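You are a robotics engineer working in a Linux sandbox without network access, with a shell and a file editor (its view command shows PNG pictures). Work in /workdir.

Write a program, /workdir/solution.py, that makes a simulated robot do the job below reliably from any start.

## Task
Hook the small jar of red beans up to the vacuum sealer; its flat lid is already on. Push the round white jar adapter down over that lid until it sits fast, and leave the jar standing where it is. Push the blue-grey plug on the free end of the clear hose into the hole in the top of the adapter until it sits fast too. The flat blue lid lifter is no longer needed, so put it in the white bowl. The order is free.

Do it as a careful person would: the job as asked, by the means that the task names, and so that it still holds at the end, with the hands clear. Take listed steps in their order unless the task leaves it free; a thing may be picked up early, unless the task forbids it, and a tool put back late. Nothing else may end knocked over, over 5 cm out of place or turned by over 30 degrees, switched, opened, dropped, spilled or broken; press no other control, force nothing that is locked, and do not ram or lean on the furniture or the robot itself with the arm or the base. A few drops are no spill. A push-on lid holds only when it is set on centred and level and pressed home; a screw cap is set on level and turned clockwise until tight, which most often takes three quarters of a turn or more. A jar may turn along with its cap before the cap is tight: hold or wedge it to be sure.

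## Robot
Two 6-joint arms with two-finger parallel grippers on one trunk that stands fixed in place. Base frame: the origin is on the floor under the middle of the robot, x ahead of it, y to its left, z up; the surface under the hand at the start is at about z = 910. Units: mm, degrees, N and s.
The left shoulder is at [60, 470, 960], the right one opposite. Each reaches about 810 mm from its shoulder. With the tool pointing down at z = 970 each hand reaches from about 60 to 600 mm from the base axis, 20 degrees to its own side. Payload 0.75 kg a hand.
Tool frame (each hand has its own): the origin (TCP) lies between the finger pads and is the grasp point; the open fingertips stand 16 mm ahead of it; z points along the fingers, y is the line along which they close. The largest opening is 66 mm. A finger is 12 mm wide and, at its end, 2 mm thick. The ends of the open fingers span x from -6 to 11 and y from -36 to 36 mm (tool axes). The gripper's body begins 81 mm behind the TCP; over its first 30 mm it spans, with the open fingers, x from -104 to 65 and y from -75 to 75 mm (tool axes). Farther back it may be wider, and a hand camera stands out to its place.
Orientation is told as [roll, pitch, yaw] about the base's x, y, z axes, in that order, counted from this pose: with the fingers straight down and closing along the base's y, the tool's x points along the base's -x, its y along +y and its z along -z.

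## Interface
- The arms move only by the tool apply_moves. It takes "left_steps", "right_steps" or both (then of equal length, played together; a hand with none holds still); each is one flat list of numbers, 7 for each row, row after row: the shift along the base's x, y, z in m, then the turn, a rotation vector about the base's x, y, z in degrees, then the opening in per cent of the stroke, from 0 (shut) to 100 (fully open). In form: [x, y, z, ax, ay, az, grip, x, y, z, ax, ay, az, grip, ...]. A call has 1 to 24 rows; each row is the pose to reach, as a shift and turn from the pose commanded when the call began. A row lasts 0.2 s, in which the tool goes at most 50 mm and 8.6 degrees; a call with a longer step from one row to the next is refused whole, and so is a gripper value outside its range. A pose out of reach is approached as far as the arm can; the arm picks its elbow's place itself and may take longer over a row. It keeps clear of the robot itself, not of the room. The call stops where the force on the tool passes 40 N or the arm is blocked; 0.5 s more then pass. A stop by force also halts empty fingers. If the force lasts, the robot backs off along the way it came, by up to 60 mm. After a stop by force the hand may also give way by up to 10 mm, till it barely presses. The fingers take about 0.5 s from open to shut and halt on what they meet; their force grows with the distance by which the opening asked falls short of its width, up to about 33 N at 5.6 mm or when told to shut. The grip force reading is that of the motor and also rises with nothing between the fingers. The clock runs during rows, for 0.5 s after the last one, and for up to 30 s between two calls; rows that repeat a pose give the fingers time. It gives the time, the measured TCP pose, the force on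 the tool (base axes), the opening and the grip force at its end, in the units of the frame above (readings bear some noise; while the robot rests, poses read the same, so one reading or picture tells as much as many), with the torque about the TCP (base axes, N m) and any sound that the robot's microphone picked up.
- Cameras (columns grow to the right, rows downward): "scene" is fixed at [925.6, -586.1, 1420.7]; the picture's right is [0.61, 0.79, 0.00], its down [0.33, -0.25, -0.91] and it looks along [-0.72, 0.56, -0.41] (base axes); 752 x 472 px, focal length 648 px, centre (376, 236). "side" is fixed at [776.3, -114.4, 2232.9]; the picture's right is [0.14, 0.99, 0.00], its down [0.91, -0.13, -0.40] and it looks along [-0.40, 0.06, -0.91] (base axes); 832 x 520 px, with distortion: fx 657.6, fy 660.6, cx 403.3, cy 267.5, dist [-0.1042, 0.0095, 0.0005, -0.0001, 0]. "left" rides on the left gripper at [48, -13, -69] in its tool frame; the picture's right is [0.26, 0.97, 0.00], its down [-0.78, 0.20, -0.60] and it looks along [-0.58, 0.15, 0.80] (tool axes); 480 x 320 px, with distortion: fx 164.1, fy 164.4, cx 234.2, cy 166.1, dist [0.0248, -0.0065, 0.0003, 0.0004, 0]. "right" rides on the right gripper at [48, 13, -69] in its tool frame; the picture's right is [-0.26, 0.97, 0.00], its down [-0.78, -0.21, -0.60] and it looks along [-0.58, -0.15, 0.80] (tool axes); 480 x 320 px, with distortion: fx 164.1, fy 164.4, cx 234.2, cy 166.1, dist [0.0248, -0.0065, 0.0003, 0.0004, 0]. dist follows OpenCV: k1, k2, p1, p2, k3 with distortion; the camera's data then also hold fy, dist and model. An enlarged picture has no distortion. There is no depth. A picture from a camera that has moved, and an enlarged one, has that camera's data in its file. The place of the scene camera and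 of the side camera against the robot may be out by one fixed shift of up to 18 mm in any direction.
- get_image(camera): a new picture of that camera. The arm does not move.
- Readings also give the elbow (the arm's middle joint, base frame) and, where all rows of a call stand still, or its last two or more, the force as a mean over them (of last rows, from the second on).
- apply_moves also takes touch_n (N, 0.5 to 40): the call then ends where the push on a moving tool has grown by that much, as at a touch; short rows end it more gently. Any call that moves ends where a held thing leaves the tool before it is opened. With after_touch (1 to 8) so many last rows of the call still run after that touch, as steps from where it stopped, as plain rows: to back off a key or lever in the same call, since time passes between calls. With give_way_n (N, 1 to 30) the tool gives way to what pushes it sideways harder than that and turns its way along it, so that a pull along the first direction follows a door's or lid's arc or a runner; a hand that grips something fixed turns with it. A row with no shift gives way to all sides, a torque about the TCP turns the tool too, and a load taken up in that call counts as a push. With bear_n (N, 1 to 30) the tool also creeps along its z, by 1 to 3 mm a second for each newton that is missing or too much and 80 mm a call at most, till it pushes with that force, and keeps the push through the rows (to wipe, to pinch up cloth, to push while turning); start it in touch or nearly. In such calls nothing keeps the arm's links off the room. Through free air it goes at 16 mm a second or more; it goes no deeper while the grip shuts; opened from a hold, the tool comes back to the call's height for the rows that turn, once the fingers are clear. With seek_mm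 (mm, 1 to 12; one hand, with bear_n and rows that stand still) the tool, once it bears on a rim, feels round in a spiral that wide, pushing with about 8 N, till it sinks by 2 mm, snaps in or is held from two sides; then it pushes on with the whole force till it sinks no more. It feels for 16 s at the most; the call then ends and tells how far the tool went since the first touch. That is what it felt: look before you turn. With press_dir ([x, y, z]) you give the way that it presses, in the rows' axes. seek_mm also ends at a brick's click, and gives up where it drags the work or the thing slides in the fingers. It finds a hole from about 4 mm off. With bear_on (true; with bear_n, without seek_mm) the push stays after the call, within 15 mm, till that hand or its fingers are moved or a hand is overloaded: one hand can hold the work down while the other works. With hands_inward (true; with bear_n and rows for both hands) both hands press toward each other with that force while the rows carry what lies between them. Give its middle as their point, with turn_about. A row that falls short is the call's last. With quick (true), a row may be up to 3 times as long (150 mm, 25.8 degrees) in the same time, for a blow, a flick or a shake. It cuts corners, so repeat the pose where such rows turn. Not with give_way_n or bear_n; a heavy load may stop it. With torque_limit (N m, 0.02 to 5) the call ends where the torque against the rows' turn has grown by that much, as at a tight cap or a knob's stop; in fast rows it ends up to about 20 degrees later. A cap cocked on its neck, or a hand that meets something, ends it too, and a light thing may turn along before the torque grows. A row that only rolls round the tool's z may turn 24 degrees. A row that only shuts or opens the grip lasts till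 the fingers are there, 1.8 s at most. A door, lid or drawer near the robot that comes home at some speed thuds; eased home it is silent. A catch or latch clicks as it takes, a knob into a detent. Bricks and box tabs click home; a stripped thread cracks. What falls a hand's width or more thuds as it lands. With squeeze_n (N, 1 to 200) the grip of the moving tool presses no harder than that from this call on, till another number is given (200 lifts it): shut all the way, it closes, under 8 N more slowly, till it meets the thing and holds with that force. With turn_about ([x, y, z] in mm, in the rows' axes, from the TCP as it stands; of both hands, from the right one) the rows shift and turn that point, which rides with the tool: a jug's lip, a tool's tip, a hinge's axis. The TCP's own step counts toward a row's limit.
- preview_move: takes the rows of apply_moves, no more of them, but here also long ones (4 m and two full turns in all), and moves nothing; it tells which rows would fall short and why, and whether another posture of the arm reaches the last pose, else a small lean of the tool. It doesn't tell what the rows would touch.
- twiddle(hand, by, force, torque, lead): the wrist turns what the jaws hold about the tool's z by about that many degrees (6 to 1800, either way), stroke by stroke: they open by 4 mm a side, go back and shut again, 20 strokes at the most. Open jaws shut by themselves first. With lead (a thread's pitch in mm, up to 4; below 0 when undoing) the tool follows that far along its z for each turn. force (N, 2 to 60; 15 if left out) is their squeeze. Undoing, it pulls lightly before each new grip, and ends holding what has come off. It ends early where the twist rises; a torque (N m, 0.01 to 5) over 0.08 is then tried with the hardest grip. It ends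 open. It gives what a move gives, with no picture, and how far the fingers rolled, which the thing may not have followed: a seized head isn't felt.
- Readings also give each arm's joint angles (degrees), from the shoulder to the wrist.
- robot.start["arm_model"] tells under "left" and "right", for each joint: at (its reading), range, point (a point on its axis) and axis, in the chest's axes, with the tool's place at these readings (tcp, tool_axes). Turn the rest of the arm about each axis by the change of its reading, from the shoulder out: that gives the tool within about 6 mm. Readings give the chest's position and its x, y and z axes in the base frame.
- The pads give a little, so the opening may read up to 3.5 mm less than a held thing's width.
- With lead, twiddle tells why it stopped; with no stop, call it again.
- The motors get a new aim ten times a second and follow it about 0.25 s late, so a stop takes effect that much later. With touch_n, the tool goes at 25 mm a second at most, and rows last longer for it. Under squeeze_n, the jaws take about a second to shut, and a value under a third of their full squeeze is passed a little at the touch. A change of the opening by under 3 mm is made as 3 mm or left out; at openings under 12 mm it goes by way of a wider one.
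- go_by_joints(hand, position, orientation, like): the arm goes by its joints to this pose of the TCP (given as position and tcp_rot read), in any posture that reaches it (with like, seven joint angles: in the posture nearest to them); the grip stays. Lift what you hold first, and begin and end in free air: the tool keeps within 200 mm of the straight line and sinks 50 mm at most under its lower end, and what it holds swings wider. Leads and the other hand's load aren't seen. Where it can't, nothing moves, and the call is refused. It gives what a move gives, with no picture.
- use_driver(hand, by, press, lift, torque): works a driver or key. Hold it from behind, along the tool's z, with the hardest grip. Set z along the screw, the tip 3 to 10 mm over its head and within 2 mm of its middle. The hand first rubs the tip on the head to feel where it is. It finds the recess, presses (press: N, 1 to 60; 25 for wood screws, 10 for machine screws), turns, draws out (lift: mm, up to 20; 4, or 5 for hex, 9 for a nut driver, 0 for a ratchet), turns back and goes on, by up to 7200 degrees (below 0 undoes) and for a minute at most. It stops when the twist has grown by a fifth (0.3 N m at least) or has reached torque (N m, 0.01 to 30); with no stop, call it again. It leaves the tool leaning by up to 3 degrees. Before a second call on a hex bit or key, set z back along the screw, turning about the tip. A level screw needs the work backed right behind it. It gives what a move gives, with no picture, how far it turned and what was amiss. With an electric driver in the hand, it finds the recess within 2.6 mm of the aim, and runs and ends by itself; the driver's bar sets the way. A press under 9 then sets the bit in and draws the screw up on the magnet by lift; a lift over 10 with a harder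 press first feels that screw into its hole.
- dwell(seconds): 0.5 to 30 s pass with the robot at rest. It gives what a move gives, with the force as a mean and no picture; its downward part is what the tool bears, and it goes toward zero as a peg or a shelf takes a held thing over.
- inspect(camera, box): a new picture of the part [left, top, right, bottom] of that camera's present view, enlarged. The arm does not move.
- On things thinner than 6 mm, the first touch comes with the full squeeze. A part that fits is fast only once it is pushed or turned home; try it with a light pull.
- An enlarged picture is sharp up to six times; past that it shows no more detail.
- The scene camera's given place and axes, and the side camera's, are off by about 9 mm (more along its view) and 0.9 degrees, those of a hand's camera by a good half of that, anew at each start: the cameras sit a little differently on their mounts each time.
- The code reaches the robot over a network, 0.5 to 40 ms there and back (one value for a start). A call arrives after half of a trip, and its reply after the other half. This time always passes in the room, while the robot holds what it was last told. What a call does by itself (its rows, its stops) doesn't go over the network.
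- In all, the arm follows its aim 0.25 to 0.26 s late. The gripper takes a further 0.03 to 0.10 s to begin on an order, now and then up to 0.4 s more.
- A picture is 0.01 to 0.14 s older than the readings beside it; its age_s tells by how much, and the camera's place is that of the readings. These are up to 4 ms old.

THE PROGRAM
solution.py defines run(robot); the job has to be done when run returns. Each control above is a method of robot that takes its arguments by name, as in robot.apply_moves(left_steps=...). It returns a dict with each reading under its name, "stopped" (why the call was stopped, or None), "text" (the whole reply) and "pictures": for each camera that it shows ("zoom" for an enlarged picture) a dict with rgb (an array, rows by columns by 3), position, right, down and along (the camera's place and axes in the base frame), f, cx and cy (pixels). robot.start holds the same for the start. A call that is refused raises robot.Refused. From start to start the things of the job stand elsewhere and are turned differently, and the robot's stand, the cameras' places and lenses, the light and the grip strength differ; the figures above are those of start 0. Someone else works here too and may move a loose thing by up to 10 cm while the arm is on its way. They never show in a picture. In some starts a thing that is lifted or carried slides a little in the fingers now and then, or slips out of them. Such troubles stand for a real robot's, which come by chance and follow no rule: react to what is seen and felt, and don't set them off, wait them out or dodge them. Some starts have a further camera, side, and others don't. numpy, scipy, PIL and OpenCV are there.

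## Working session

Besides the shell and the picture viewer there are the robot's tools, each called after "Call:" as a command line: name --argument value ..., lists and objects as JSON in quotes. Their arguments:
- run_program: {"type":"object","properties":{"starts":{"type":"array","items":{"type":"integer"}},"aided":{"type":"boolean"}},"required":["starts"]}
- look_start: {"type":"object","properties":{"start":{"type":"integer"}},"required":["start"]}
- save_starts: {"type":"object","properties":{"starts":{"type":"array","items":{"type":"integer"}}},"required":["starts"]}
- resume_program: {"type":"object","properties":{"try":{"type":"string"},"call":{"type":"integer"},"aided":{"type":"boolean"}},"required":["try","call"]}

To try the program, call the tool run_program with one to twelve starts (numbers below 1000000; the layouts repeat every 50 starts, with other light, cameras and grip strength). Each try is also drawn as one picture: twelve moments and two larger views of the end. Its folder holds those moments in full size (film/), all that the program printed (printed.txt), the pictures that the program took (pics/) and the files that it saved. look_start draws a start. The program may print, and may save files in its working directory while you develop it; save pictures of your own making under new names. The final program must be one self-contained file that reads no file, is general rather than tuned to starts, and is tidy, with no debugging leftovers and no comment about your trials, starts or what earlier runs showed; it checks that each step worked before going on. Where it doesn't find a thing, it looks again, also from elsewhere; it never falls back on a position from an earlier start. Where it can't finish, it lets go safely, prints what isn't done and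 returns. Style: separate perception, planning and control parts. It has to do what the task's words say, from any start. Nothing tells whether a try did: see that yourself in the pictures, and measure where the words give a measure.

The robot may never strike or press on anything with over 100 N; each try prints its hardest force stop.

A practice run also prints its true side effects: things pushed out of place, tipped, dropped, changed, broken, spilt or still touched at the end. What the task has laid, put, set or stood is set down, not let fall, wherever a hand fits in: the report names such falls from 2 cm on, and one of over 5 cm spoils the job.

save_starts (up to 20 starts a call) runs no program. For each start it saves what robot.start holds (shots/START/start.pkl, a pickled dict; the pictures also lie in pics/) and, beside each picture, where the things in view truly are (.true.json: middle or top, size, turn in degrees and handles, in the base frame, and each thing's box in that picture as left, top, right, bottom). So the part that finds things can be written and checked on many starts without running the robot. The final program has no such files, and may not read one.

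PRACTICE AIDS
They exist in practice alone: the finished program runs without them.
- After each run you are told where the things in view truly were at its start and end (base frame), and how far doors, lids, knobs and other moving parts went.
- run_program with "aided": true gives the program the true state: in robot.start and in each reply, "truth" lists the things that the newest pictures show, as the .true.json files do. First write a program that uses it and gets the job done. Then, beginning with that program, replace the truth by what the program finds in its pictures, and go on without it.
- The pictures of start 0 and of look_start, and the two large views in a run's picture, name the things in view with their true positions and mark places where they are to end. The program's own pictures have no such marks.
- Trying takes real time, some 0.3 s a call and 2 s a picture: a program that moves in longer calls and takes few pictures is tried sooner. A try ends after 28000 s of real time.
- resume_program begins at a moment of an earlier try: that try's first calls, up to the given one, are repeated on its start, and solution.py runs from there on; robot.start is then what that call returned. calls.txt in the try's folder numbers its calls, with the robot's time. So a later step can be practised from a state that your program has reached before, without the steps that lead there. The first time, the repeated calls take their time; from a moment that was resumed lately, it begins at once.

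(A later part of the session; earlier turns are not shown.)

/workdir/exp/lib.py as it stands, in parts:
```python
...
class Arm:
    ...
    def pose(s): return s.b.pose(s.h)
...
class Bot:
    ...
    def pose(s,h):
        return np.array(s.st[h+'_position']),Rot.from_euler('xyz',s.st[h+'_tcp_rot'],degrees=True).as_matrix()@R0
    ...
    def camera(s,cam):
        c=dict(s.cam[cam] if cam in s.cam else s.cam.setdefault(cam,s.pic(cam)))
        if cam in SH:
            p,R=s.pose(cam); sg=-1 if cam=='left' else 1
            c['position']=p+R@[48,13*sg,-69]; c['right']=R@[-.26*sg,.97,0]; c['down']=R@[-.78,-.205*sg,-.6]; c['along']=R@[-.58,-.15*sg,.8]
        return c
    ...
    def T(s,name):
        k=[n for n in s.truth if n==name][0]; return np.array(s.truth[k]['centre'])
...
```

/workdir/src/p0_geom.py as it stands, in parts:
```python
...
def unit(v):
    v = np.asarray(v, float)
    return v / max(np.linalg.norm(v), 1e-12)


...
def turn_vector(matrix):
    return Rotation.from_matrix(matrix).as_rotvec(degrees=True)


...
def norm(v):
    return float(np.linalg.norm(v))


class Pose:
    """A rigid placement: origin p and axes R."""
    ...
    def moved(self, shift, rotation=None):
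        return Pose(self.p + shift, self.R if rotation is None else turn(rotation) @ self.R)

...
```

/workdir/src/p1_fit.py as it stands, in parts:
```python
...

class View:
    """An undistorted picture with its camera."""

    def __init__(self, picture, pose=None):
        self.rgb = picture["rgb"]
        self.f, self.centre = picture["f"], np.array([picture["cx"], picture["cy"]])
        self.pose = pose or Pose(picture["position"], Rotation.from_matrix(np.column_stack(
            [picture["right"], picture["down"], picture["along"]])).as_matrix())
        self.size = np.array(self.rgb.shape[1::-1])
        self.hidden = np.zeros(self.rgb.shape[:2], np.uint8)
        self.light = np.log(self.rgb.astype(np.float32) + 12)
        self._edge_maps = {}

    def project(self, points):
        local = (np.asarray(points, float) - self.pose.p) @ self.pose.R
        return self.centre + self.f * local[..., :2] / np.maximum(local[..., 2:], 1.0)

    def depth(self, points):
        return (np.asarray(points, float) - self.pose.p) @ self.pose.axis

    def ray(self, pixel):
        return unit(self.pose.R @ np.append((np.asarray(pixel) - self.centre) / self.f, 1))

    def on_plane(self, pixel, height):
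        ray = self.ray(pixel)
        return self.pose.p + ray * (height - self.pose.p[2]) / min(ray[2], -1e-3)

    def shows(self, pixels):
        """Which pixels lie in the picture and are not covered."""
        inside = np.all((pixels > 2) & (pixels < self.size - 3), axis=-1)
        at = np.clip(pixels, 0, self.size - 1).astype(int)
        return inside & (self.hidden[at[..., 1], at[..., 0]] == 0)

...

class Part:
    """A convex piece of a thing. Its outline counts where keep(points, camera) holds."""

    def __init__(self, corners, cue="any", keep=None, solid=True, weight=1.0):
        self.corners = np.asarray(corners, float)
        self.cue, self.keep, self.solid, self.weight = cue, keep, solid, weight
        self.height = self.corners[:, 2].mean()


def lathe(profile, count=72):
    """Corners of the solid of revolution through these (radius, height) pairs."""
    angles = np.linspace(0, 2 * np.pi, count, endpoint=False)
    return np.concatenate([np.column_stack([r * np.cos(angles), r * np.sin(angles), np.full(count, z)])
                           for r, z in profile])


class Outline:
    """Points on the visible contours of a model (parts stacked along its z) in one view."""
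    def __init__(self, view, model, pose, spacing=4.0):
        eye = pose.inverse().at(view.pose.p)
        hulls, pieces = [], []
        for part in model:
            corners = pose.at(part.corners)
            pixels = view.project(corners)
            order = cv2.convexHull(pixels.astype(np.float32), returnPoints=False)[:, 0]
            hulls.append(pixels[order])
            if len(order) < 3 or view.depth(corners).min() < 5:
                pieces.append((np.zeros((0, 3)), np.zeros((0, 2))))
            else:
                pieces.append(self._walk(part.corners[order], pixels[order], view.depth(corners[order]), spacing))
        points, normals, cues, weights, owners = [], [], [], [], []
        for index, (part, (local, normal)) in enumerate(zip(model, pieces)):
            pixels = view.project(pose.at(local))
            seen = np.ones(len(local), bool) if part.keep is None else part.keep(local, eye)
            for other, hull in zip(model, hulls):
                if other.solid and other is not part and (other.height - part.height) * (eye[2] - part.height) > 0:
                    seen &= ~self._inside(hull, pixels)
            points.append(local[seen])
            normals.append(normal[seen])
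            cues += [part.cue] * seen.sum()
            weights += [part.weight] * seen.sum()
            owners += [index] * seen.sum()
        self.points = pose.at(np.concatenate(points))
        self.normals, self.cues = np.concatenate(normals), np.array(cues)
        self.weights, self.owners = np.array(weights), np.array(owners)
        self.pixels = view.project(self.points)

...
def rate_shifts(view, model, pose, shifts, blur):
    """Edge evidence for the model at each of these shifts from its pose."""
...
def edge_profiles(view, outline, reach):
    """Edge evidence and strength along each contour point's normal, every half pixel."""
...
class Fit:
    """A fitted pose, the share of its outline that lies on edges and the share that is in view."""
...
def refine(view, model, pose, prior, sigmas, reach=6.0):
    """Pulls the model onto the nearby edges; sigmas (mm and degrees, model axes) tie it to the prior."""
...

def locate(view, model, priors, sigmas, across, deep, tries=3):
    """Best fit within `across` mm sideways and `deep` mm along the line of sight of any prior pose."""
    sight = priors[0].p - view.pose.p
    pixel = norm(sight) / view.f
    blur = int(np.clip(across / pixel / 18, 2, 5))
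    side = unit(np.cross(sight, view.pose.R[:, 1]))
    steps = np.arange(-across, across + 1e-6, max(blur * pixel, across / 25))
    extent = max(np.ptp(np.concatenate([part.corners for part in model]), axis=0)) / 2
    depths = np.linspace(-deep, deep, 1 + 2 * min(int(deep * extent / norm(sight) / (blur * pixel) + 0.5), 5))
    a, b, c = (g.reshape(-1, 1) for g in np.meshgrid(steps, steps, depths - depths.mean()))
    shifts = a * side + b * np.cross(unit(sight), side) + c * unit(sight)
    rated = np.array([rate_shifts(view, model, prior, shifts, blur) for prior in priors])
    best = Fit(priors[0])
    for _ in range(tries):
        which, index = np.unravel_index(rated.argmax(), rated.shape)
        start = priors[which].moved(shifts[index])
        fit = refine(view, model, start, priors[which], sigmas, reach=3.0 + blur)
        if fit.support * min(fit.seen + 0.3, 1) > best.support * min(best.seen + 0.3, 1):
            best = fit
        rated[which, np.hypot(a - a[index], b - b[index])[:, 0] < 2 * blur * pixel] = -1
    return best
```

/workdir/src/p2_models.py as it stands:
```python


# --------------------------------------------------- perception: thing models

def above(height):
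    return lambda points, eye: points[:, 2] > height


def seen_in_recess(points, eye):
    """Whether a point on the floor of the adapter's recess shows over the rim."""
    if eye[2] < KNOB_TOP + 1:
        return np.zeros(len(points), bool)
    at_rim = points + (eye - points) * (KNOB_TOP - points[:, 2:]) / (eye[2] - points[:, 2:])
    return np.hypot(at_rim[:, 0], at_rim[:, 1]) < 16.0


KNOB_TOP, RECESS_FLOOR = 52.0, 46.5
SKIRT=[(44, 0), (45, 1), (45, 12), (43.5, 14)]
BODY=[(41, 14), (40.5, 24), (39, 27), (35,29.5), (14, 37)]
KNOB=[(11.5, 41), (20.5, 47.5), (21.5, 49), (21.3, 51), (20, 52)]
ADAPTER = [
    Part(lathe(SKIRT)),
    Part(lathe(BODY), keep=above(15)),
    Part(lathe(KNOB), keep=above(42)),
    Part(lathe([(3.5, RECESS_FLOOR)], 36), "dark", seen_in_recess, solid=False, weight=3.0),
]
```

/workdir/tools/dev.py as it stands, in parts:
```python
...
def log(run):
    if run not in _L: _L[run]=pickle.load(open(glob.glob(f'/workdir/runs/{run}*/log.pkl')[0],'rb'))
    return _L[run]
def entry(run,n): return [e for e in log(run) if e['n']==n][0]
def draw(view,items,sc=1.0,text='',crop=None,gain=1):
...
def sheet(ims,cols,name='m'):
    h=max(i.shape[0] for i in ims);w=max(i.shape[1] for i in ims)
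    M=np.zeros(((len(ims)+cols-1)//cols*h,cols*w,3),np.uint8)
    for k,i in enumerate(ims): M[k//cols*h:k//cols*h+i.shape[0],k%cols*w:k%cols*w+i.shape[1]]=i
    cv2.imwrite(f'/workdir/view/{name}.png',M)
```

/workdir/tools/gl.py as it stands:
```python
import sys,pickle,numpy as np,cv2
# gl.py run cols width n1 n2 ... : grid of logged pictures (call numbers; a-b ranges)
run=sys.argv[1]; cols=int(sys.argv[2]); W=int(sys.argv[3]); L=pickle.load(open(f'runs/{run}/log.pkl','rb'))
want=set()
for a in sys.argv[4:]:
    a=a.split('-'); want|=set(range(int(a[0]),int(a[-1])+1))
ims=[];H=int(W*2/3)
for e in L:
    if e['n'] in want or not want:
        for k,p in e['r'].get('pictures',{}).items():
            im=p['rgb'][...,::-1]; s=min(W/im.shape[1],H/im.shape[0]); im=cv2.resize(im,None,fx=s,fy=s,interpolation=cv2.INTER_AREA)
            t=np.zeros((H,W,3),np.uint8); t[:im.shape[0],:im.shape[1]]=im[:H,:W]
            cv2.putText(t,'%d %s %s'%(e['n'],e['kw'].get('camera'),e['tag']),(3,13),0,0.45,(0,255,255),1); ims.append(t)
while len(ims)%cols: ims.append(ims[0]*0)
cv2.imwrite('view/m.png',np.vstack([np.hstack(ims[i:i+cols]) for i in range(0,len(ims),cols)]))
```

Call:
run_program --starts '[0,2,9]' --aided true

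```text
start 0: the program ran to its end; ended at 36 s after 41 calls; force stops 0; side effects: none; picture: runs/015_start0/film.png
truly, at the start (base frame, mm): sealed bean jar middle [339.0, 194.0, 971.0], turned 20.0 degrees; jar sealer adapter middle [466.0, -4.0, 936.0], turned -3.0 degrees; lid lifter middle [291.0, 25.0, 919.0], turned -163.0 degrees; used dish top [373.0, -207.0, 918.0], turned 115.0 degrees; sealed bean jar lid middle [339.0, 194.0, 1032.0], turned -49.0 degrees; grey hose plug middle [442.0, 339.0, 916.0], turned -78.0 degrees; used dish middle [373.0, -207.0, 944.0], turned 115.0 degrees; spare jar lid middle [545.0, -385.0, 912.0], turned -50.0 degrees; empty pint jar middle [590.0, -600.0, 971.0], turned -80.0 degrees; clear hose middle [609.0, 290.0, 956.0]; bent used jar lid middle [525.0, -678.0, 914.0], turned 110.0 degrees; top right unit drawer middle [457.0, -455.0, 781.0], slid to 0.0 (shut 0.0, open 475.0)
truly, at the end (base frame, mm): sealed bean jar middle [339.0, 194.0, 971.0], turned 20.0 degrees; jar sealer adapter middle [466.0, -4.0, 936.0], turned -3.0 degrees; lid lifter middle [291.0, 25.0, 919.0], turned -163.0 degrees; used dish top [373.0, -207.0, 918.0], turned 115.0 degrees; sealed bean jar lid middle [339.0, 194.0, 1032.0], turned -49.0 degrees; grey hose plug middle [442.0, 339.0, 916.0], turned -78.0 degrees; used dish middle [373.0, -207.0, 944.0], turned 115.0 degrees; spare jar lid middle [545.0, -385.0, 912.0], turned -50.0 degrees; empty pint jar middle [590.0, -600.0, 971.0], turned -80.0 degrees; bent used jar lid middle [525.0, -678.0, 914.0], turned 110.0 degrees; top right unit drawer middle [457.0, -455.0, 781.0], slid to 0.0 (shut 0.0, open 475.0); clear hose middle [609.0, 290.0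, 956.0]
truly, parts that move: top right unit drawer slides from 0 (shut) to 475 (open) mm: 0 at the start, 0 to 0 on the way, 0 at the end; sealer lid turns from 0 (shut) to 100 (open) degrees: -0 at the start, -0 to -0 on the way, -0 at the end; sealer lock lever turns from 0 (shut) to 75 (open) degrees: 0 at the start, 0 to 0 on the way, 0 at the end; stop button slides from 0 (shut) to 2 (open) mm: -0 at the start, -0 to -0 on the way, -0 at the end; seal button slides from 0 (shut) to 2 (open) mm: -0 at the start, -0 to -0 on the way, -0 at the end; vacuum button slides from 0 (shut) to 2 (open) mm: -0 at the start, -0 to -0 on the way, -0 at the end

start 2: the program ran to its end; ended at 36 s after 41 calls; force stops 1, the hardest at 40 N; side effects: none; picture: runs/015_start2/film.png
truly, at the start (base frame, mm): sealed bean jar middle [320.0, 208.0, 971.0], turned -43.0 degrees; jar sealer adapter middle [463.0, 1.0, 936.0], turned -1.0 degrees; lid lifter middle [367.0, -4.0, 919.0], turned -111.0 degrees; used dish top [307.0, -168.0, 918.0], turned -78.0 degrees; sealed bean jar lid middle [320.0, 208.0, 1032.0], turned -113.0 degrees; grey hose plug middle [442.0, 339.0, 916.0], turned -78.0 degrees; spare jar lid middle [545.0, -385.0, 912.0], turned -50.0 degrees; used dish middle [307.0, -168.0, 944.0], turned -78.0 degrees; empty pint jar middle [590.0, -600.0, 971.0], turned -80.0 degrees; clear hose middle [609.0, 290.0, 956.0]; bent used jar lid middle [525.0, -678.0, 914.0], turned 110.0 degrees; top right unit drawer middle [457.0, -455.0, 781.0], slid to 0.0 (shut 0.0, open 475.0)
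truly, at the end (base frame, mm): sealed bean jar middle [320.0, 208.0, 971.0], turned -43.0 degrees; jar sealer adapter middle [463.0, 1.0, 936.0], turned -1.0 degrees; lid lifter middle [367.0, -4.0, 919.0], turned -111.0 degrees; used dish top [307.0, -168.0, 918.0], turned -78.0 degrees; sealed bean jar lid middle [320.0, 208.0, 1032.0], turned -113.0 degrees; grey hose plug middle [442.0, 339.0, 916.0], turned -78.0 degrees; spare jar lid middle [545.0, -385.0, 912.0], turned -50.0 degrees; used dish middle [307.0, -168.0, 944.0], turned -78.0 degrees; empty pint jar middle [590.0, -600.0, 971.0], turned -80.0 degrees; bent used jar lid middle [525.0, -678.0, 914.0], turned 110.0 degrees; top right unit drawer middle [457.0, -455.0, 781.0], slid to 0.0 (shut 0.0, open 475.0); clear hose middle [609.0, 290.0, 956.0]
truly, parts that move: top right unit drawer slides from 0 (shut) to 475 (open) mm: 0 at the start, 0 to 0 on the way, 0 at the end; sealer lid turns from 0 (shut) to 100 (open) degrees: -0 at the start, -0 to -0 on the way, -0 at the end; sealer lock lever turns from 0 (shut) to 75 (open) degrees: 0 at the start, 0 to 0 on the way, 0 at the end; stop button slides from 0 (shut) to 2 (open) mm: -0 at the start, -0 to -0 on the way, -0 at the end; seal button slides from 0 (shut) to 2 (open) mm: -0 at the start, -0 to -0 on the way, -0 at the end

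start 9: the program ran to its end; ended at 33 s after 40 calls; force stops 0; side effects: none; picture: runs/015_start9/film.png
truly, at the start (base frame, mm): sealed bean jar middle [407.0, 135.0, 971.0], turned 107.0 degrees; jar sealer adapter middle [487.0, -6.0, 936.0], turned -118.0 degrees; lid lifter middle [325.0, -96.0, 919.0], turned 78.0 degrees; used dish top [467.0, -312.0, 918.0], turned -97.0 degrees; sealed bean jar lid middle [407.0, 135.0, 1032.0], turned 37.0 degrees; grey hose plug middle [442.0, 239.0, 916.0], turned -78.0 degrees; used dish middle [467.0, -312.0, 944.0], turned -97.0 degrees; clear hose middle [609.0, 190.0, 956.0]
truly, at the end (base frame, mm): sealed bean jar middle [407.0, 135.0, 971.0], turned 107.0 degrees; jar sealer adapter middle [487.0, -6.0, 936.0], turned -118.0 degrees; lid lifter middle [325.0, -96.0, 919.0], turned 78.0 degrees; used dish top [467.0, -312.0, 918.0], turned -97.0 degrees; used dish middle [467.0, -312.0, 944.0], turned -97.0 degrees; spare jar lid middle [545.0, -485.0, 912.0], turned -50.0 degrees; grey hose plug middle [442.0, 239.0, 916.0], turned -78.0 degrees; sealed bean jar lid middle [407.0, 135.0, 1032.0], turned 37.0 degrees; empty pint jar middle [590.0, -700.0, 971.0], turned -80.0 degrees; top right unit drawer middle [457.0, -555.0, 781.0], slid to 0.0 (shut 0.0, open 475.0); dehydrator timer dial middle [661.0, 675.0, 1020.0], turned to 0.0 degrees (shut 0.0, open 270.0)
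truly, parts that move: sealer lid turns from 0 (shut) to 100 (open) degrees: -0 at the start, -0 to -0 on the way, -0 at the end; dehydrator timer dial turns from 0 (shut) to 270 (open) degrees: 0 at the start, 0 to 0 on the way, 0 at the end; sealer lock lever turns from 0 (shut) to 75 (open) degrees: 0 at the start, 0 to 0 on the way, 0 at the end; seal button slides from 0 (shut) to 2 (open) mm: -0 at the start, -0 to -0 on the way, -0 at the end; stop button slides from 0 (shut) to 2 (open) mm: -0 at the start, -0 to -0 on the way, -0 at the end; vacuum button slides from 0 (shut) to 2 (open) mm: -0 at the start, -0 to -0 on the way, -0 at the end; top right unit drawer slides from 0 (shut) to 475 (open) mm: 0 at the start, 0 to 0 on the way, 0 at the end
```

```bash
cd /workdir && python3 -c "
import pickle
for e in pickle.load(open('runs/015_start2/log.pkl','rb')):
    if e['r']['stopped']: print(e['n'],e['kw'].keys(),e['r']['text'][:900])
"; python3 tools/gl.py 015_start2 6 300
```

```text
29 dict_keys(['right_steps']) time_s: 32.5
left_position: [299.3, 472.8, 1176.0]
left_tcp_rot: [2.0, -0.2, -0.4]
left_ft_force: [2.0, 1.1, 2.1]
left_wrist_torque: [-0.08, -0.03, -0.07]
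left_opening: 65.9
left_finger_force: 0.0
left_joint angles: [1.0, -18.6, 0.0, 86.6, -2.2, 111.9, -0.3]
left_elbow: [21.1, 470.9, 1262.8]
right_position: [213.3, -286.2, 1097.9]
right_tcp_rot: [1.1, -41.6, 48.8]
right_ft_force: [3.7, -0.8, -5.3]
right_wrist_torque: [0.13, -0.21, -0.01]
right_opening: 65.9
right_finger_force: 0.1
right_joint angles: [49.7, -49.5, 0.0, 130.5, 0.6, 57.5, 0.4]
right_elbow: [-63.0, -615.1, 1200.0]
right joints allow a turn about the tool's z of: [170.0, -170.0]
the right upper arm leant on something, up to 59 N
chest position: [0.5, 0.7, 960.2]
chest axes: [[1.0, 0.0, -0.0003], [0.0, 1.0, -0.0008], [0.0003, 0.0008, 1.0]]
hardest press of base, trunk or arm so far: 59 N
stops so far: 1, the hardest at 40 N
s
```

View /workdir/view/m.png

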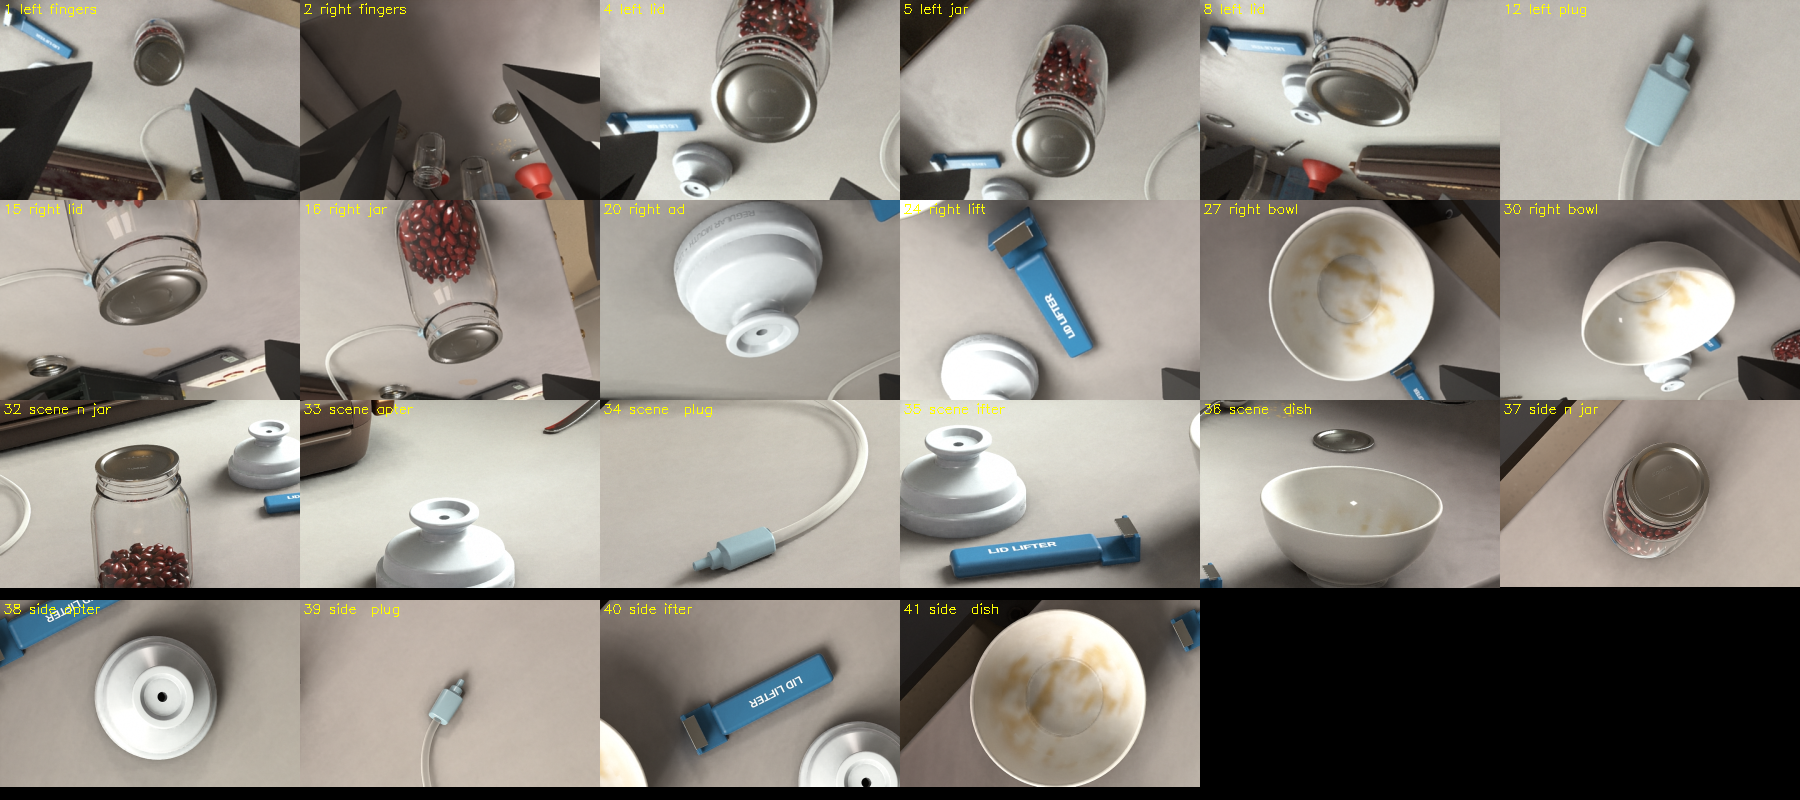

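```bash
cd /workdir && ls runs/015_start2/film | head -20; python3 -c "
import cv2,glob,numpy as np,pickle
f=sorted(glob.glob('runs/015_start2/film/*'))
ims=[cv2.imread(x) for x in f[-4:]]+[cv2.imread('shots/2/pics/000_side.png'),cv2.imread('shots/0/pics/000_side.png')]
ims=[cv2.resize(i,(560,350)) for i in ims]
ims=[(255*(i/255.)**0.7).astype('u1') for i in ims]
cv2.imwrite('view/m.png',np.vstack([np.hstack(ims[:3]),np.hstack(ims[3:])]))
print(pickle.load(open('shots/2/start.pkl','rb'))['pictures']['scene']['position'])
"
```

```text
00_0s.png
01_5s.png
02_5s.png
03_13s.png
04_13s.png
05_19s.png
06_19s.png
07_25s.png
08_25s.png
09_31s.png
10_31s.png
11_36s.png
[-349.8  478.6 1356.7]
```

View /workdir/view/m.png

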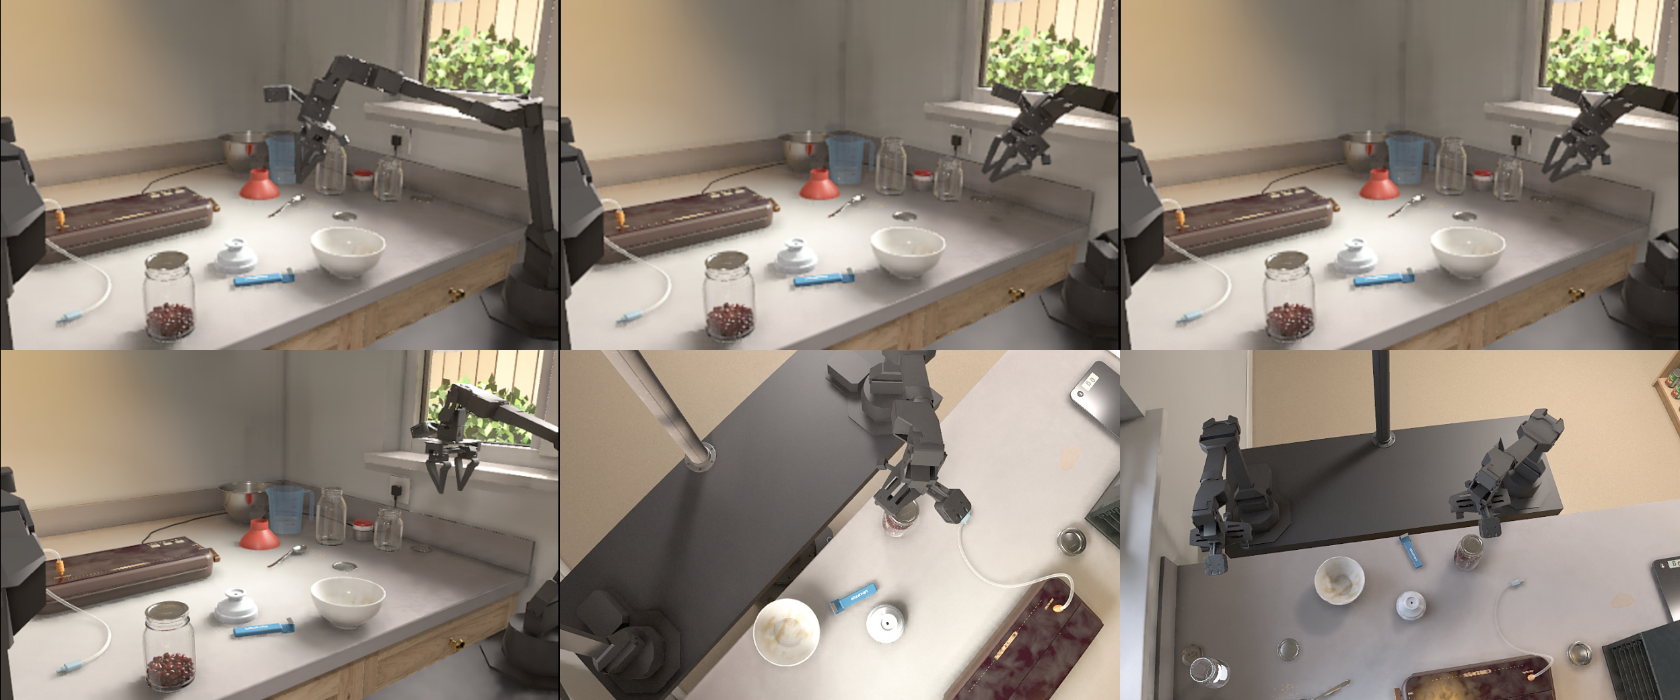

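```bash
cd /workdir
cat > /tmp/b.py <<'EOF'
exec(open('/workdir/tools/dev.py').read())
def pic(run,n): return entry(run,n)['r']['pictures']['zoom']['rgb'][...,::-1]
def crop(im,b,W=600,H=400):
    c=im[b[1]:b[3],b[0]:b[2]]; s=min(W/c.shape[1],H/c.shape[0]); return cv2.resize(c,None,fx=s,fy=s,interpolation=cv2.INTER_CUBIC)
sheet([crop(pic('015_start2',35),(0,40,420,350)),crop(pic('015_start2',35),(100,250,620,460)),crop(pic('015_start2',32),(200,90,500,290)),
 crop(pic('015_start2',34),(210,300,460,460)),crop(pic('015_start2',15),(100,30,370,220)),crop(pic('015_start2',36),(130,140,630,472))],3)
EOF
python3 /tmp/b.py
```

```text
(no output)
```

View /workdir/view/m.png

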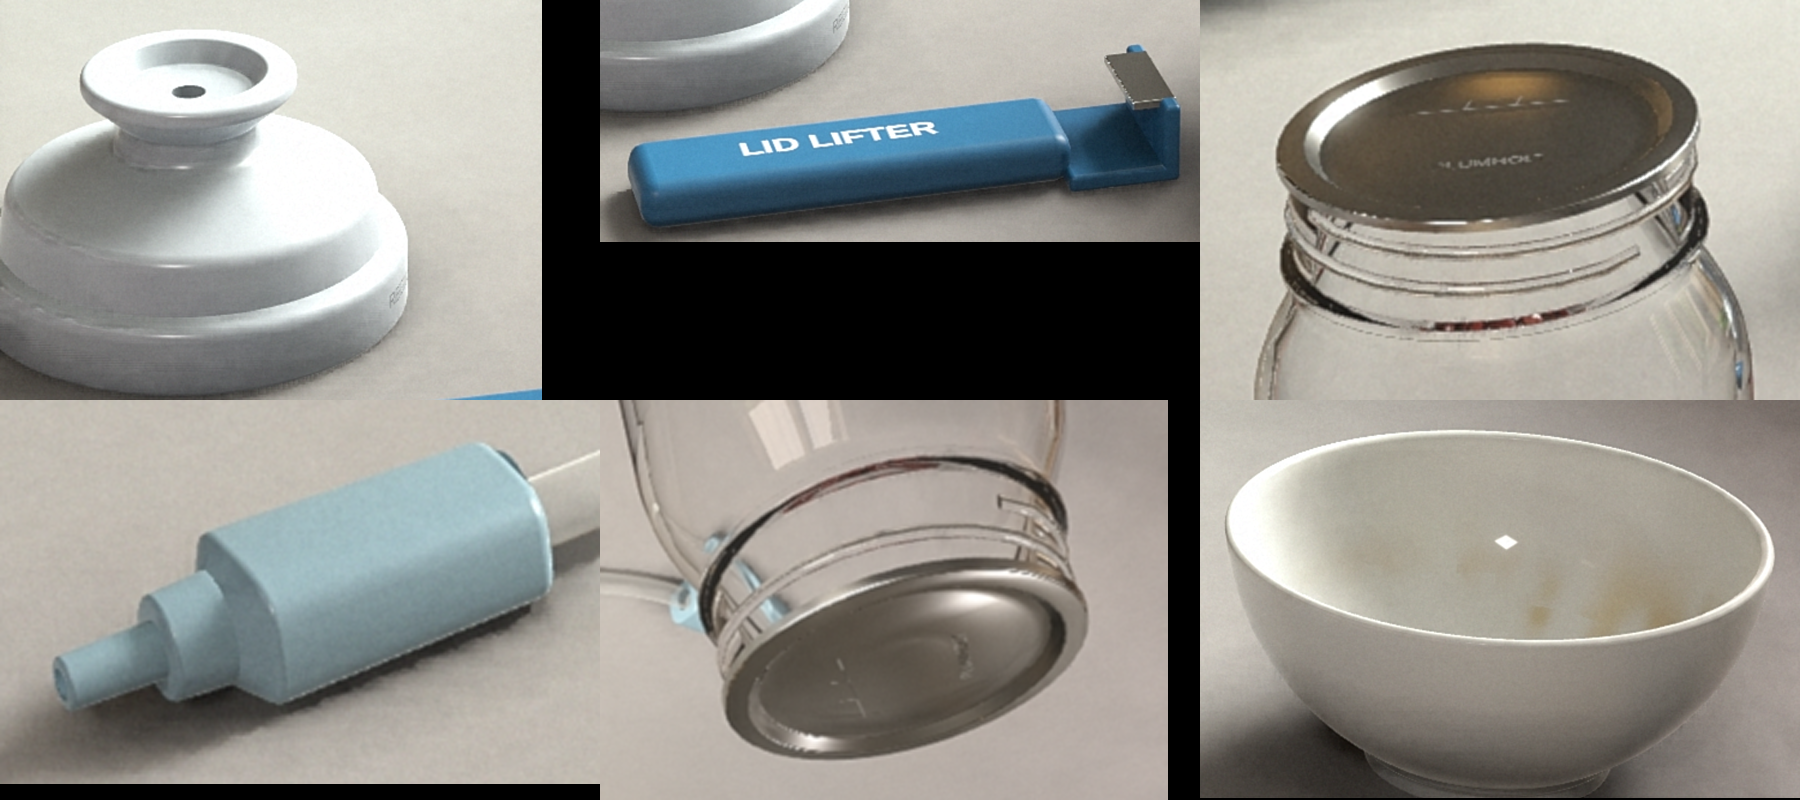

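```bash
cd /workdir && python3 - <<'EOF'
import re
s=open('src/p1_fit.py').read()
a=s.index('class View:'); b=s.index('    def project(')
s=s[:a]+'''class View:
    """An undistorted picture with its camera."""

    def __init__(self, rgb, f, centre, pose):
        self.rgb, self.f, self.centre, self.pose = rgb, f, np.array(centre, float), pose
        self.size = np.array(rgb.shape[1::-1])
        self.hidden = np.zeros(rgb.shape[:2], np.uint8)
        self.light = np.log(rgb.astype(np.float32) + 12)
        self._edge_maps = {}

    @classmethod
    def of(cls, picture):
        axes = np.column_stack([picture["right"], picture["down"], picture["along"]])
        return cls(picture["rgb"], picture["f"], (picture["cx"], picture["cy"]),
                   Pose(picture["position"], Rotation.from_matrix(axes).as_matrix()))

    def shrunk(self, factor):
        if factor > 0.9:
            return self
        small = cv2.resize(self.rgb, None, fx=factor, fy=factor, interpolation=cv2.INTER_AREA)
        view = View(small, self.f * factor, (self.centre + 0.5) * factor - 0.5, self.pose)
        view.hidden = cv2.resize(self.hidden, small.shape[1::-1], interpolation=cv2.INTER_NEAREST)
        return view

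'''+s[b:]
a=s.index('class Part:'); b=s.index('def lathe')
s=s[:a]+'''class Part:
    """A convex piece of a thing, or a mark on it. Its outline counts where keep(points, camera) holds."""

    def __init__(self, corners, cue="any", keep=None, mark=False, weight=1.0):
        self.corners = np.asarray(corners, float)
        self.cue, self.keep, self.mark, self.weight = cue, keep, mark, weight
        self.height = self.corners[:, 2].mean()


'''+s[b:]
s=s.replace('''                if other.solid and other is not part and (other.height - part.height) * (eye[2] - part.height) > 0:
''','''                in_front = (other.height - part.height) * (eye[2] - part.height) > 0
                if in_front and not (part.mark or other.mark):
''')
a=s.index('def locate(')
s=s[:a]+'''def locate(view, model, priors, sigmas, across, deep, tries=4):
    """Best fit within `across` mm sideways and `deep` mm along the line of sight of any prior pose."""
    corners = np.concatenate([part.corners for part in model])
    sight = priors[0].at(corners.mean(0)) - view.pose.p
    if sight @ view.pose.axis < 10:
        return Fit(priors[0])
    extent = np.ptp(view.project(priors[0].at(corners)), axis=0).max()
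    small = view.shrunk(110 / extent)
    shrink = small.f / view.f
    pixel = (sight @ view.pose.axis) / small.f
    side = unit(np.cross(sight, view.pose.R[:, 1]))
    count = int(np.clip(across / (2 * pixel), 1, 24))
    blur = int(np.clip(1.4 * across / count / pixel, 3, 7))
    layers = int(np.clip(deep / norm(sight) * extent * shrink / 4 + 0.7, 0, 6))
    steps = np.arange(-count, count + 1) * across / count
    depths = np.arange(-layers, layers + 1) * deep / max(layers, 1)
    a, b, c = (g.reshape(-1, 1) for g in np.meshgrid(steps, steps, depths))
    shifts = a * side + b * np.cross(unit(sight), side) + c * unit(sight)
    rated = np.array([rate_shifts(small, model, prior, shifts, blur) for prior in priors])
    fits = []
    for _ in range(tries):
        which, index = np.unravel_index(rated.argmax(), rated.shape)
        prior = priors[which]
        fit = refine(small, model, prior.moved(shifts[index]), prior, sigmas, reach=1.0 + blur)
        if shrink < 1:
            fit = refine(view, model, fit.pose, prior, sigmas, reach=max(1.3 / shrink, 3.0))
        fits.append(fit)
        near = np.hypot(a - a[index], b - b[index]) < 1.5 * blur * pixel
        rated[which, (near & (np.abs(c - c[index]) < 1.5 * deep / max(layers, 1)))[:, 0]] = -1
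    return max(fits, key=lambda fit: fit.support * min(fit.seen + 0.3, 1))
'''
open('src/p1_fit.py','w').write(s)
EOF
cat > tools/shape.py <<'EOF'
exec(open('/workdir/tools/dev.py').read())
from scipy.optimize import least_squares
def matches(view,model,pose,tol=1.5):
    o=Outline(view,model,pose,3.0); off,ev,st=edge_profiles(view,o,int(2.5*tol)+2)
    l,m,r=st[:,:-2],st[:,1:-1],st[:,2:]
    pk=ev[:,1:-1]*((m>=l)&(m>r))*view.shows(o.pixels)[:,None]
    pl=off[1:-1]+0.25*np.clip((r-l)/np.maximum(2*m-l-r,1e-9),-1,1)
    lk=pk*np.exp(-.5*(pl/tol)**2); b=lk.argmax(1); i=np.arange(len(b)); ok=lk[i,b]>.15
    return (o.pixels+pl[i,b][:,None]*o.normals)[ok],o.normals[ok],o.owners[ok],np.sqrt(lk[i,b][ok])
def tune(build,x0,sig,items,rounds=(3,2.2,1.6,1.2,1.0),rot=(4,4,.01)):
    x=np.array(x0,float); poses=[p for v,p in items]; views=[v for v,p in items]
    for tol in rounds:
        M=[matches(v,build(x),p,tol) for v,p in zip(views,poses)]
        for it in range(2):
            def res(k,model,pose):
                e,n,ow,w=M[k]; out=np.zeros(len(e))
                for j,part in enumerate(model):
                    s=ow==j
                    if s.any(): out[s]=np.sum(e[s]*n[s],1)-(n[s]@views[k].project(pose.at(part.corners)).T).max(1)
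                return out
            m0=build(x); ms=[build(x+.05*e) for e in np.eye(len(x))]
            H=np.diag(1/np.square(sig)); g=-(x-x0)/np.square(sig); keep=[]
            for k,p in enumerate(poses):
                r=res(k,m0,p); w=M[k][3]**2/(1+(r/(.6*tol))**2)*.3
                A=np.column_stack([(res(k,m,p)-r)/.05 for m in ms])
                B=np.column_stack([(res(k,m0,p.moved(e[:3],p.R@e[3:]))-r)/.02 for e in .02*np.eye(6)])
                Bi=np.linalg.inv(B.T@(B*w[:,None])+np.diag(1/np.square([10,10,10,*rot]))); AB=A.T@(B*w[:,None])
                H+=A.T@(A*w[:,None])-AB@Bi@AB.T; g+=-A.T@(w*r)+AB@Bi@(B.T@(w*r)); keep.append((Bi,AB,B.T@(w*r)))
            d=np.linalg.solve(H,g); d=d*min(1,1/np.abs(d).max()); x=x+d
            for k,(Bi,AB,br) in enumerate(keep):
                s=-Bi@(br+AB.T@d); poses[k]=poses[k].moved(s[:3],poses[k].R@s[3:])
    return x,np.sqrt(np.diag(np.linalg.inv(H))),poses
def zooms(run,sel):
    for e in log(run):
        p=e['r'].get('pictures',{}).get('zoom')
        if p is not None and sel(e): yield e,View.of(p)
def box(view,model,pose,m=15):
    px=view.project(pose.at(np.concatenate([p.corners for p in model]))); return np.r_[np.maximum(px.min(0)-m,0),np.minimum(px.max(0)+m,view.size)]
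def show(view,model,pose,text='',W=440,H=330,gain=1.2):
    b=box(view,model,pose); sc=min(W/max(b[2]-b[0],20),H/max(b[3]-b[1],20),4)
    im=draw(view,[(model,pose)],sc,text,b,gain); return im if im.size else np.zeros((10,10,3),'u1')
EOF
cat > /tmp/c.py <<'EOF'
exec(open('/workdir/tools/shape.py').read())
def build(x):
    zs,r1,rb0,rb1,zb1,rb2,zb2,zd,rn,rk1,zk1,rk,zk,rk2,zt,rr,rh,zf,r0=x
    return [Part(lathe([(r0,0),(45,1.2),(45,zs-1.5),(r1,zs)])),
     Part(lathe([(rb0,14),(rb1,zb1),(rb2,zb2),(12,zd)]),keep=above(15.5)),
     Part(lathe([(rn,42),(rk1,zk1),(rk,zk),(rk-.4,zt-.8),(rk2,zt)]),keep=above(43)),
     Part(lathe([(rr,zt)]),keep=lambda p,e:np.full(len(p),e[2]>60),mark=True,weight=.5),
     Part(lathe([(rh,zf)],36),"dark",seen_in_recess,mark=True,weight=3)]
x0=np.array([14,43.5,41,39.5,25,37.5,28,38,13,20.5,47.5,21.5,49.5,20,52,15.5,3.5,46.5,44.])
sig=np.full(len(x0),1.5); sig[14]=.1
items=[];names=[]
S=[(f'015_start{k}',lambda e:e['tag'] in('ad','apter')) for k in (0,2,9)]+[('008',lambda e:e['n'] in(6,11,18,21,24,30,48)),('009',lambda e:e['n'] in(9,21)),('014',lambda e:e['n'] in(12,))]
for run,sel in S:
    for e,v in zooms(run,sel):
        p=np.array(e['truth']['jar sealer adapter']['centre'])-[0,0,26]; t=time.time()
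        f=locate(v,build(x0),[Pose(p)],[15,15,15,4,4,.01],35,20)
        print(run,e['n'],e['kw']['camera'],f.pose.p-p,turn_vector(f.pose.R),'%.2f %.2f %.2fs'%(f.support,f.seen,time.time()-t))
        items.append((v,f.pose)); names.append(f"{run} {e['n']}")
x,sd,poses=tune(build,x0,sig,items)
print(x,sd,sep='\n'); pickle.dump(x,open('/tmp/xad.pkl','wb'))
sheet([show(v,build(x),p,n,360,280) for (v,_),p,n in zip(items,poses,names)],5)
EOF
python3 /tmp/c.py; python3 -c "
import json,glob,collections
S=collections.defaultdict(set)
for f in glob.glob('shots/*/pics/*.true.json'):
    for t in json.load(open(f))['things']:
        if 'size' in t and 'centre' in t and t['name'] in ('used dish','lid lifter','jar sealer adapter','sealed bean jar','grey hose plug','sealed bean jar lid'): S[t['name']].add(tuple(t['size']))
print(dict(S))"
```

```text
{'sealed bean jar': {(81.0, 81.0, 122.0)}, 'jar sealer adapter': {(90.0, 90.0, 52.0)}, 'lid lifter': {(118.0, 32.0, 18.0)}, 'sealed bean jar lid': {(68.0, 68.0, 3.0)}, 'grey hose plug': {(12.0, 17.0, 39.0)}, 'used dish': {(150.0, 148.0, 68.0)}}Traceback (most recent call last):
  File "/tmp/c.py", line 1, in <module>
    exec(open('/workdir/tools/shape.py').read())
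    ~~~~^^^^^^^^^^^^^^^^^^^^^^^^^^^^^^^^^^^^^^^^
  File "<string>", line 1, in <module>
  File "<string>", line 2, in <module>
  File "/workdir/src/p2_models.py", line 25, in <module>
    Part(lathe([(3.5, RECESS_FLOOR)], 36), "dark", seen_in_recess, solid=False, weight=3.0),
    ~~~~^^^^^^^^^^^^^^^^^^^^^^^^^^^^^^^^^^^^^^^^^^^^^^^^^^^^^^^^^^^^^^^^^^^^^^^^^^^^^^^^^^^
TypeError: Part.__init__() got an unexpected keyword argument 'solid'
```

View /workdir/view/m.png

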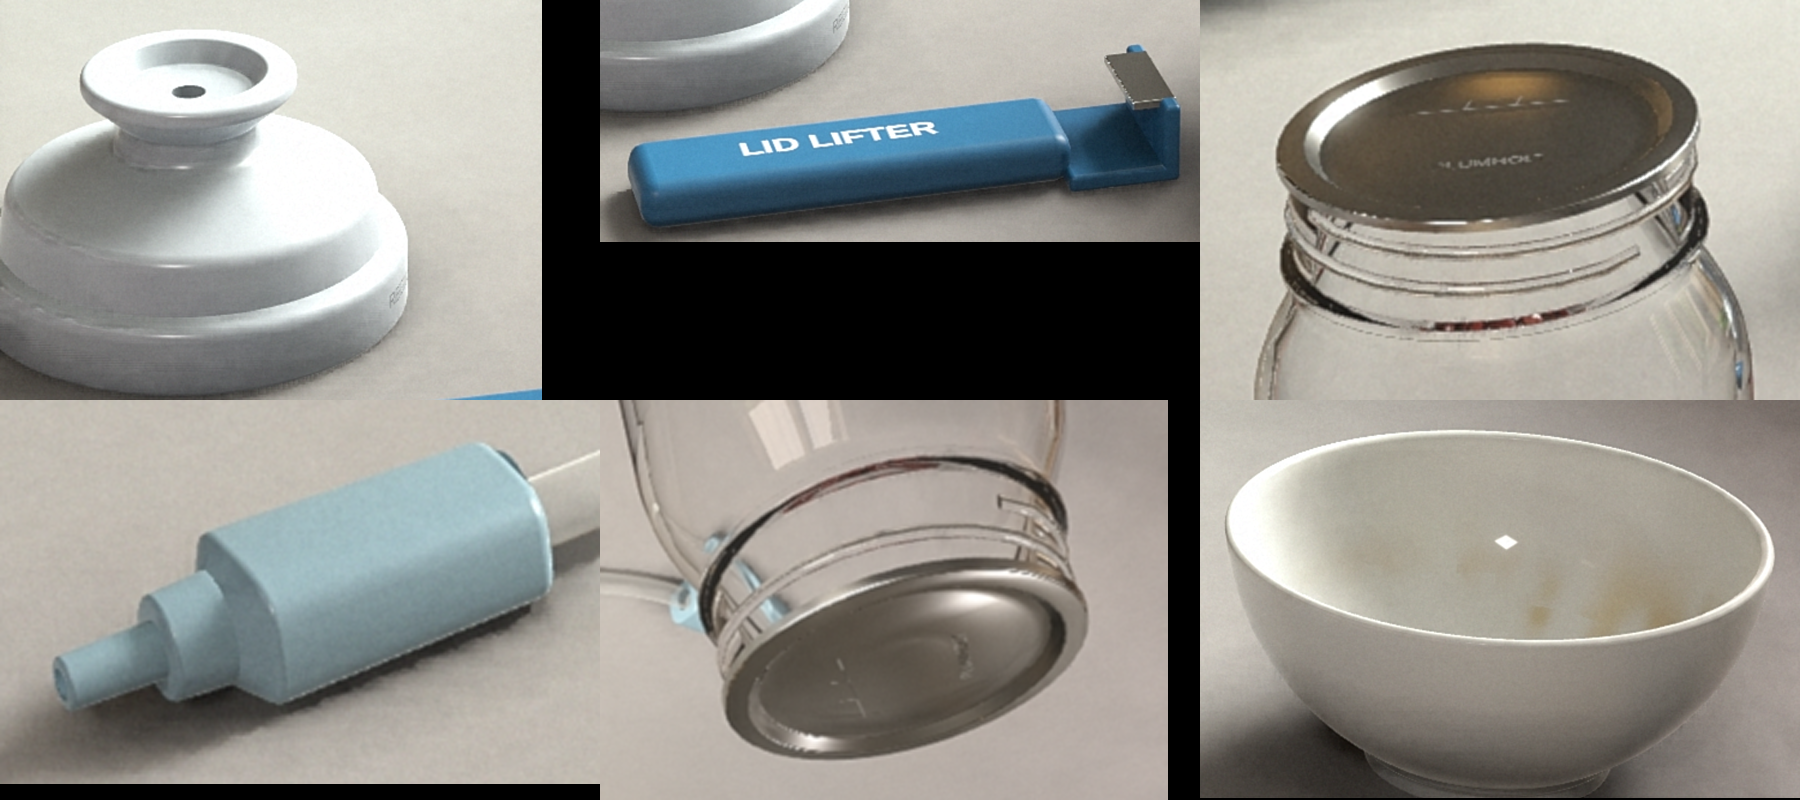

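```bash
cd /workdir && sed -i 's/solid=False/mark=True/; s/< 16.0/< 15.0/' src/p2_models.py && python3 /tmp/c.py
```

```text
015_start0 20 right [-13.06  -1.46   5.89] [0.71 0.41 0.  ] 0.63 0.85 0.41s
015_start0 33 scene [-11.16  -9.07  -8.53] [-1.59 -0.91  0.  ] 0.54 0.92 0.37s
015_start0 38 side [-9.18 -4.41 -2.83] [-0.06  0.06 -0.  ] 0.77 1.00 0.46s
015_start2 20 right [ 2.49  2.58 -0.64] [-1.24 -0.77  0.  ] 0.68 1.00 0.33s
015_start2 33 scene [-18.74  17.66 -26.04] [3.33 1.7  0.  ] 0.41 0.74 0.34s
015_start2 38 side [ 7.11  2.73 -4.28] [-0.74  0.33  0.  ] 0.76 1.00 0.44s
015_start9 19 right [10.57 10.61  2.18] [-0.77 -3.58  0.  ] 0.72 1.00 0.39s
015_start9 32 scene [-9.38 -8.52  7.58] [0.52 0.63 0.  ] 0.67 1.00 0.32s
015_start9 37 side [ 7.73  2.71 -8.96] [ 0.28  0.04 -0.  ] 0.75 1.00 0.40s
008 6 left [-1.63  2.36 -1.06] [1.93 0.91 0.  ] 0.65 0.81 0.41s
008 11 scene [-24.84   6.75  -3.98] [-0.28  0.03  0.  ] 0.62 1.00 0.32s
008 18 right [-8.37 -2.66  4.66] [-2.27  1.2   0.  ] 0.56 1.00 0.31s
008 21 right [-10.42  -3.     2.13] [-2.36  1.48  0.  ] 0.59 1.00 0.34s
008 24 right [-1.55 21.39  7.66] [ 0.44 -0.04  0.  ] 0.57 1.00 0.26s
008 30 right [-13.6    1.18   1.74] [ 0.04  1.65 -0.  ] 0.49 1.00 0.29s
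008 48 scene [-27.72   8.06  -7.81] [-2.67  0.65 -0.  ] 0.63 1.00 0.29s
009 9 scene [-24.56   5.61  -5.13] [-0.09  0.24  0.  ] 0.60 1.00 0.26s
009 21 scene [-24.32   6.72  -4.88] [-0.04  0.07  0.  ] 0.59 1.00 0.28s
014 12 scene [-26.21   8.79  -6.63] [-1.19 -0.25 -0.  ] 0.52 0.84 0.29s
[13.7  44.59 40.76 38.46 25.47 37.27 27.12 37.48 12.92 20.39 46.99 21.53 50.08 21.38 51.89 16.54  3.52 46.73 44.32]
[0.15 0.08 0.05 0.13 0.27 0.16 0.17 0.08 0.38 0.16 0.17 0.05 0.45 0.05 0.07 0.04 0.06 0.09 0.07]
```

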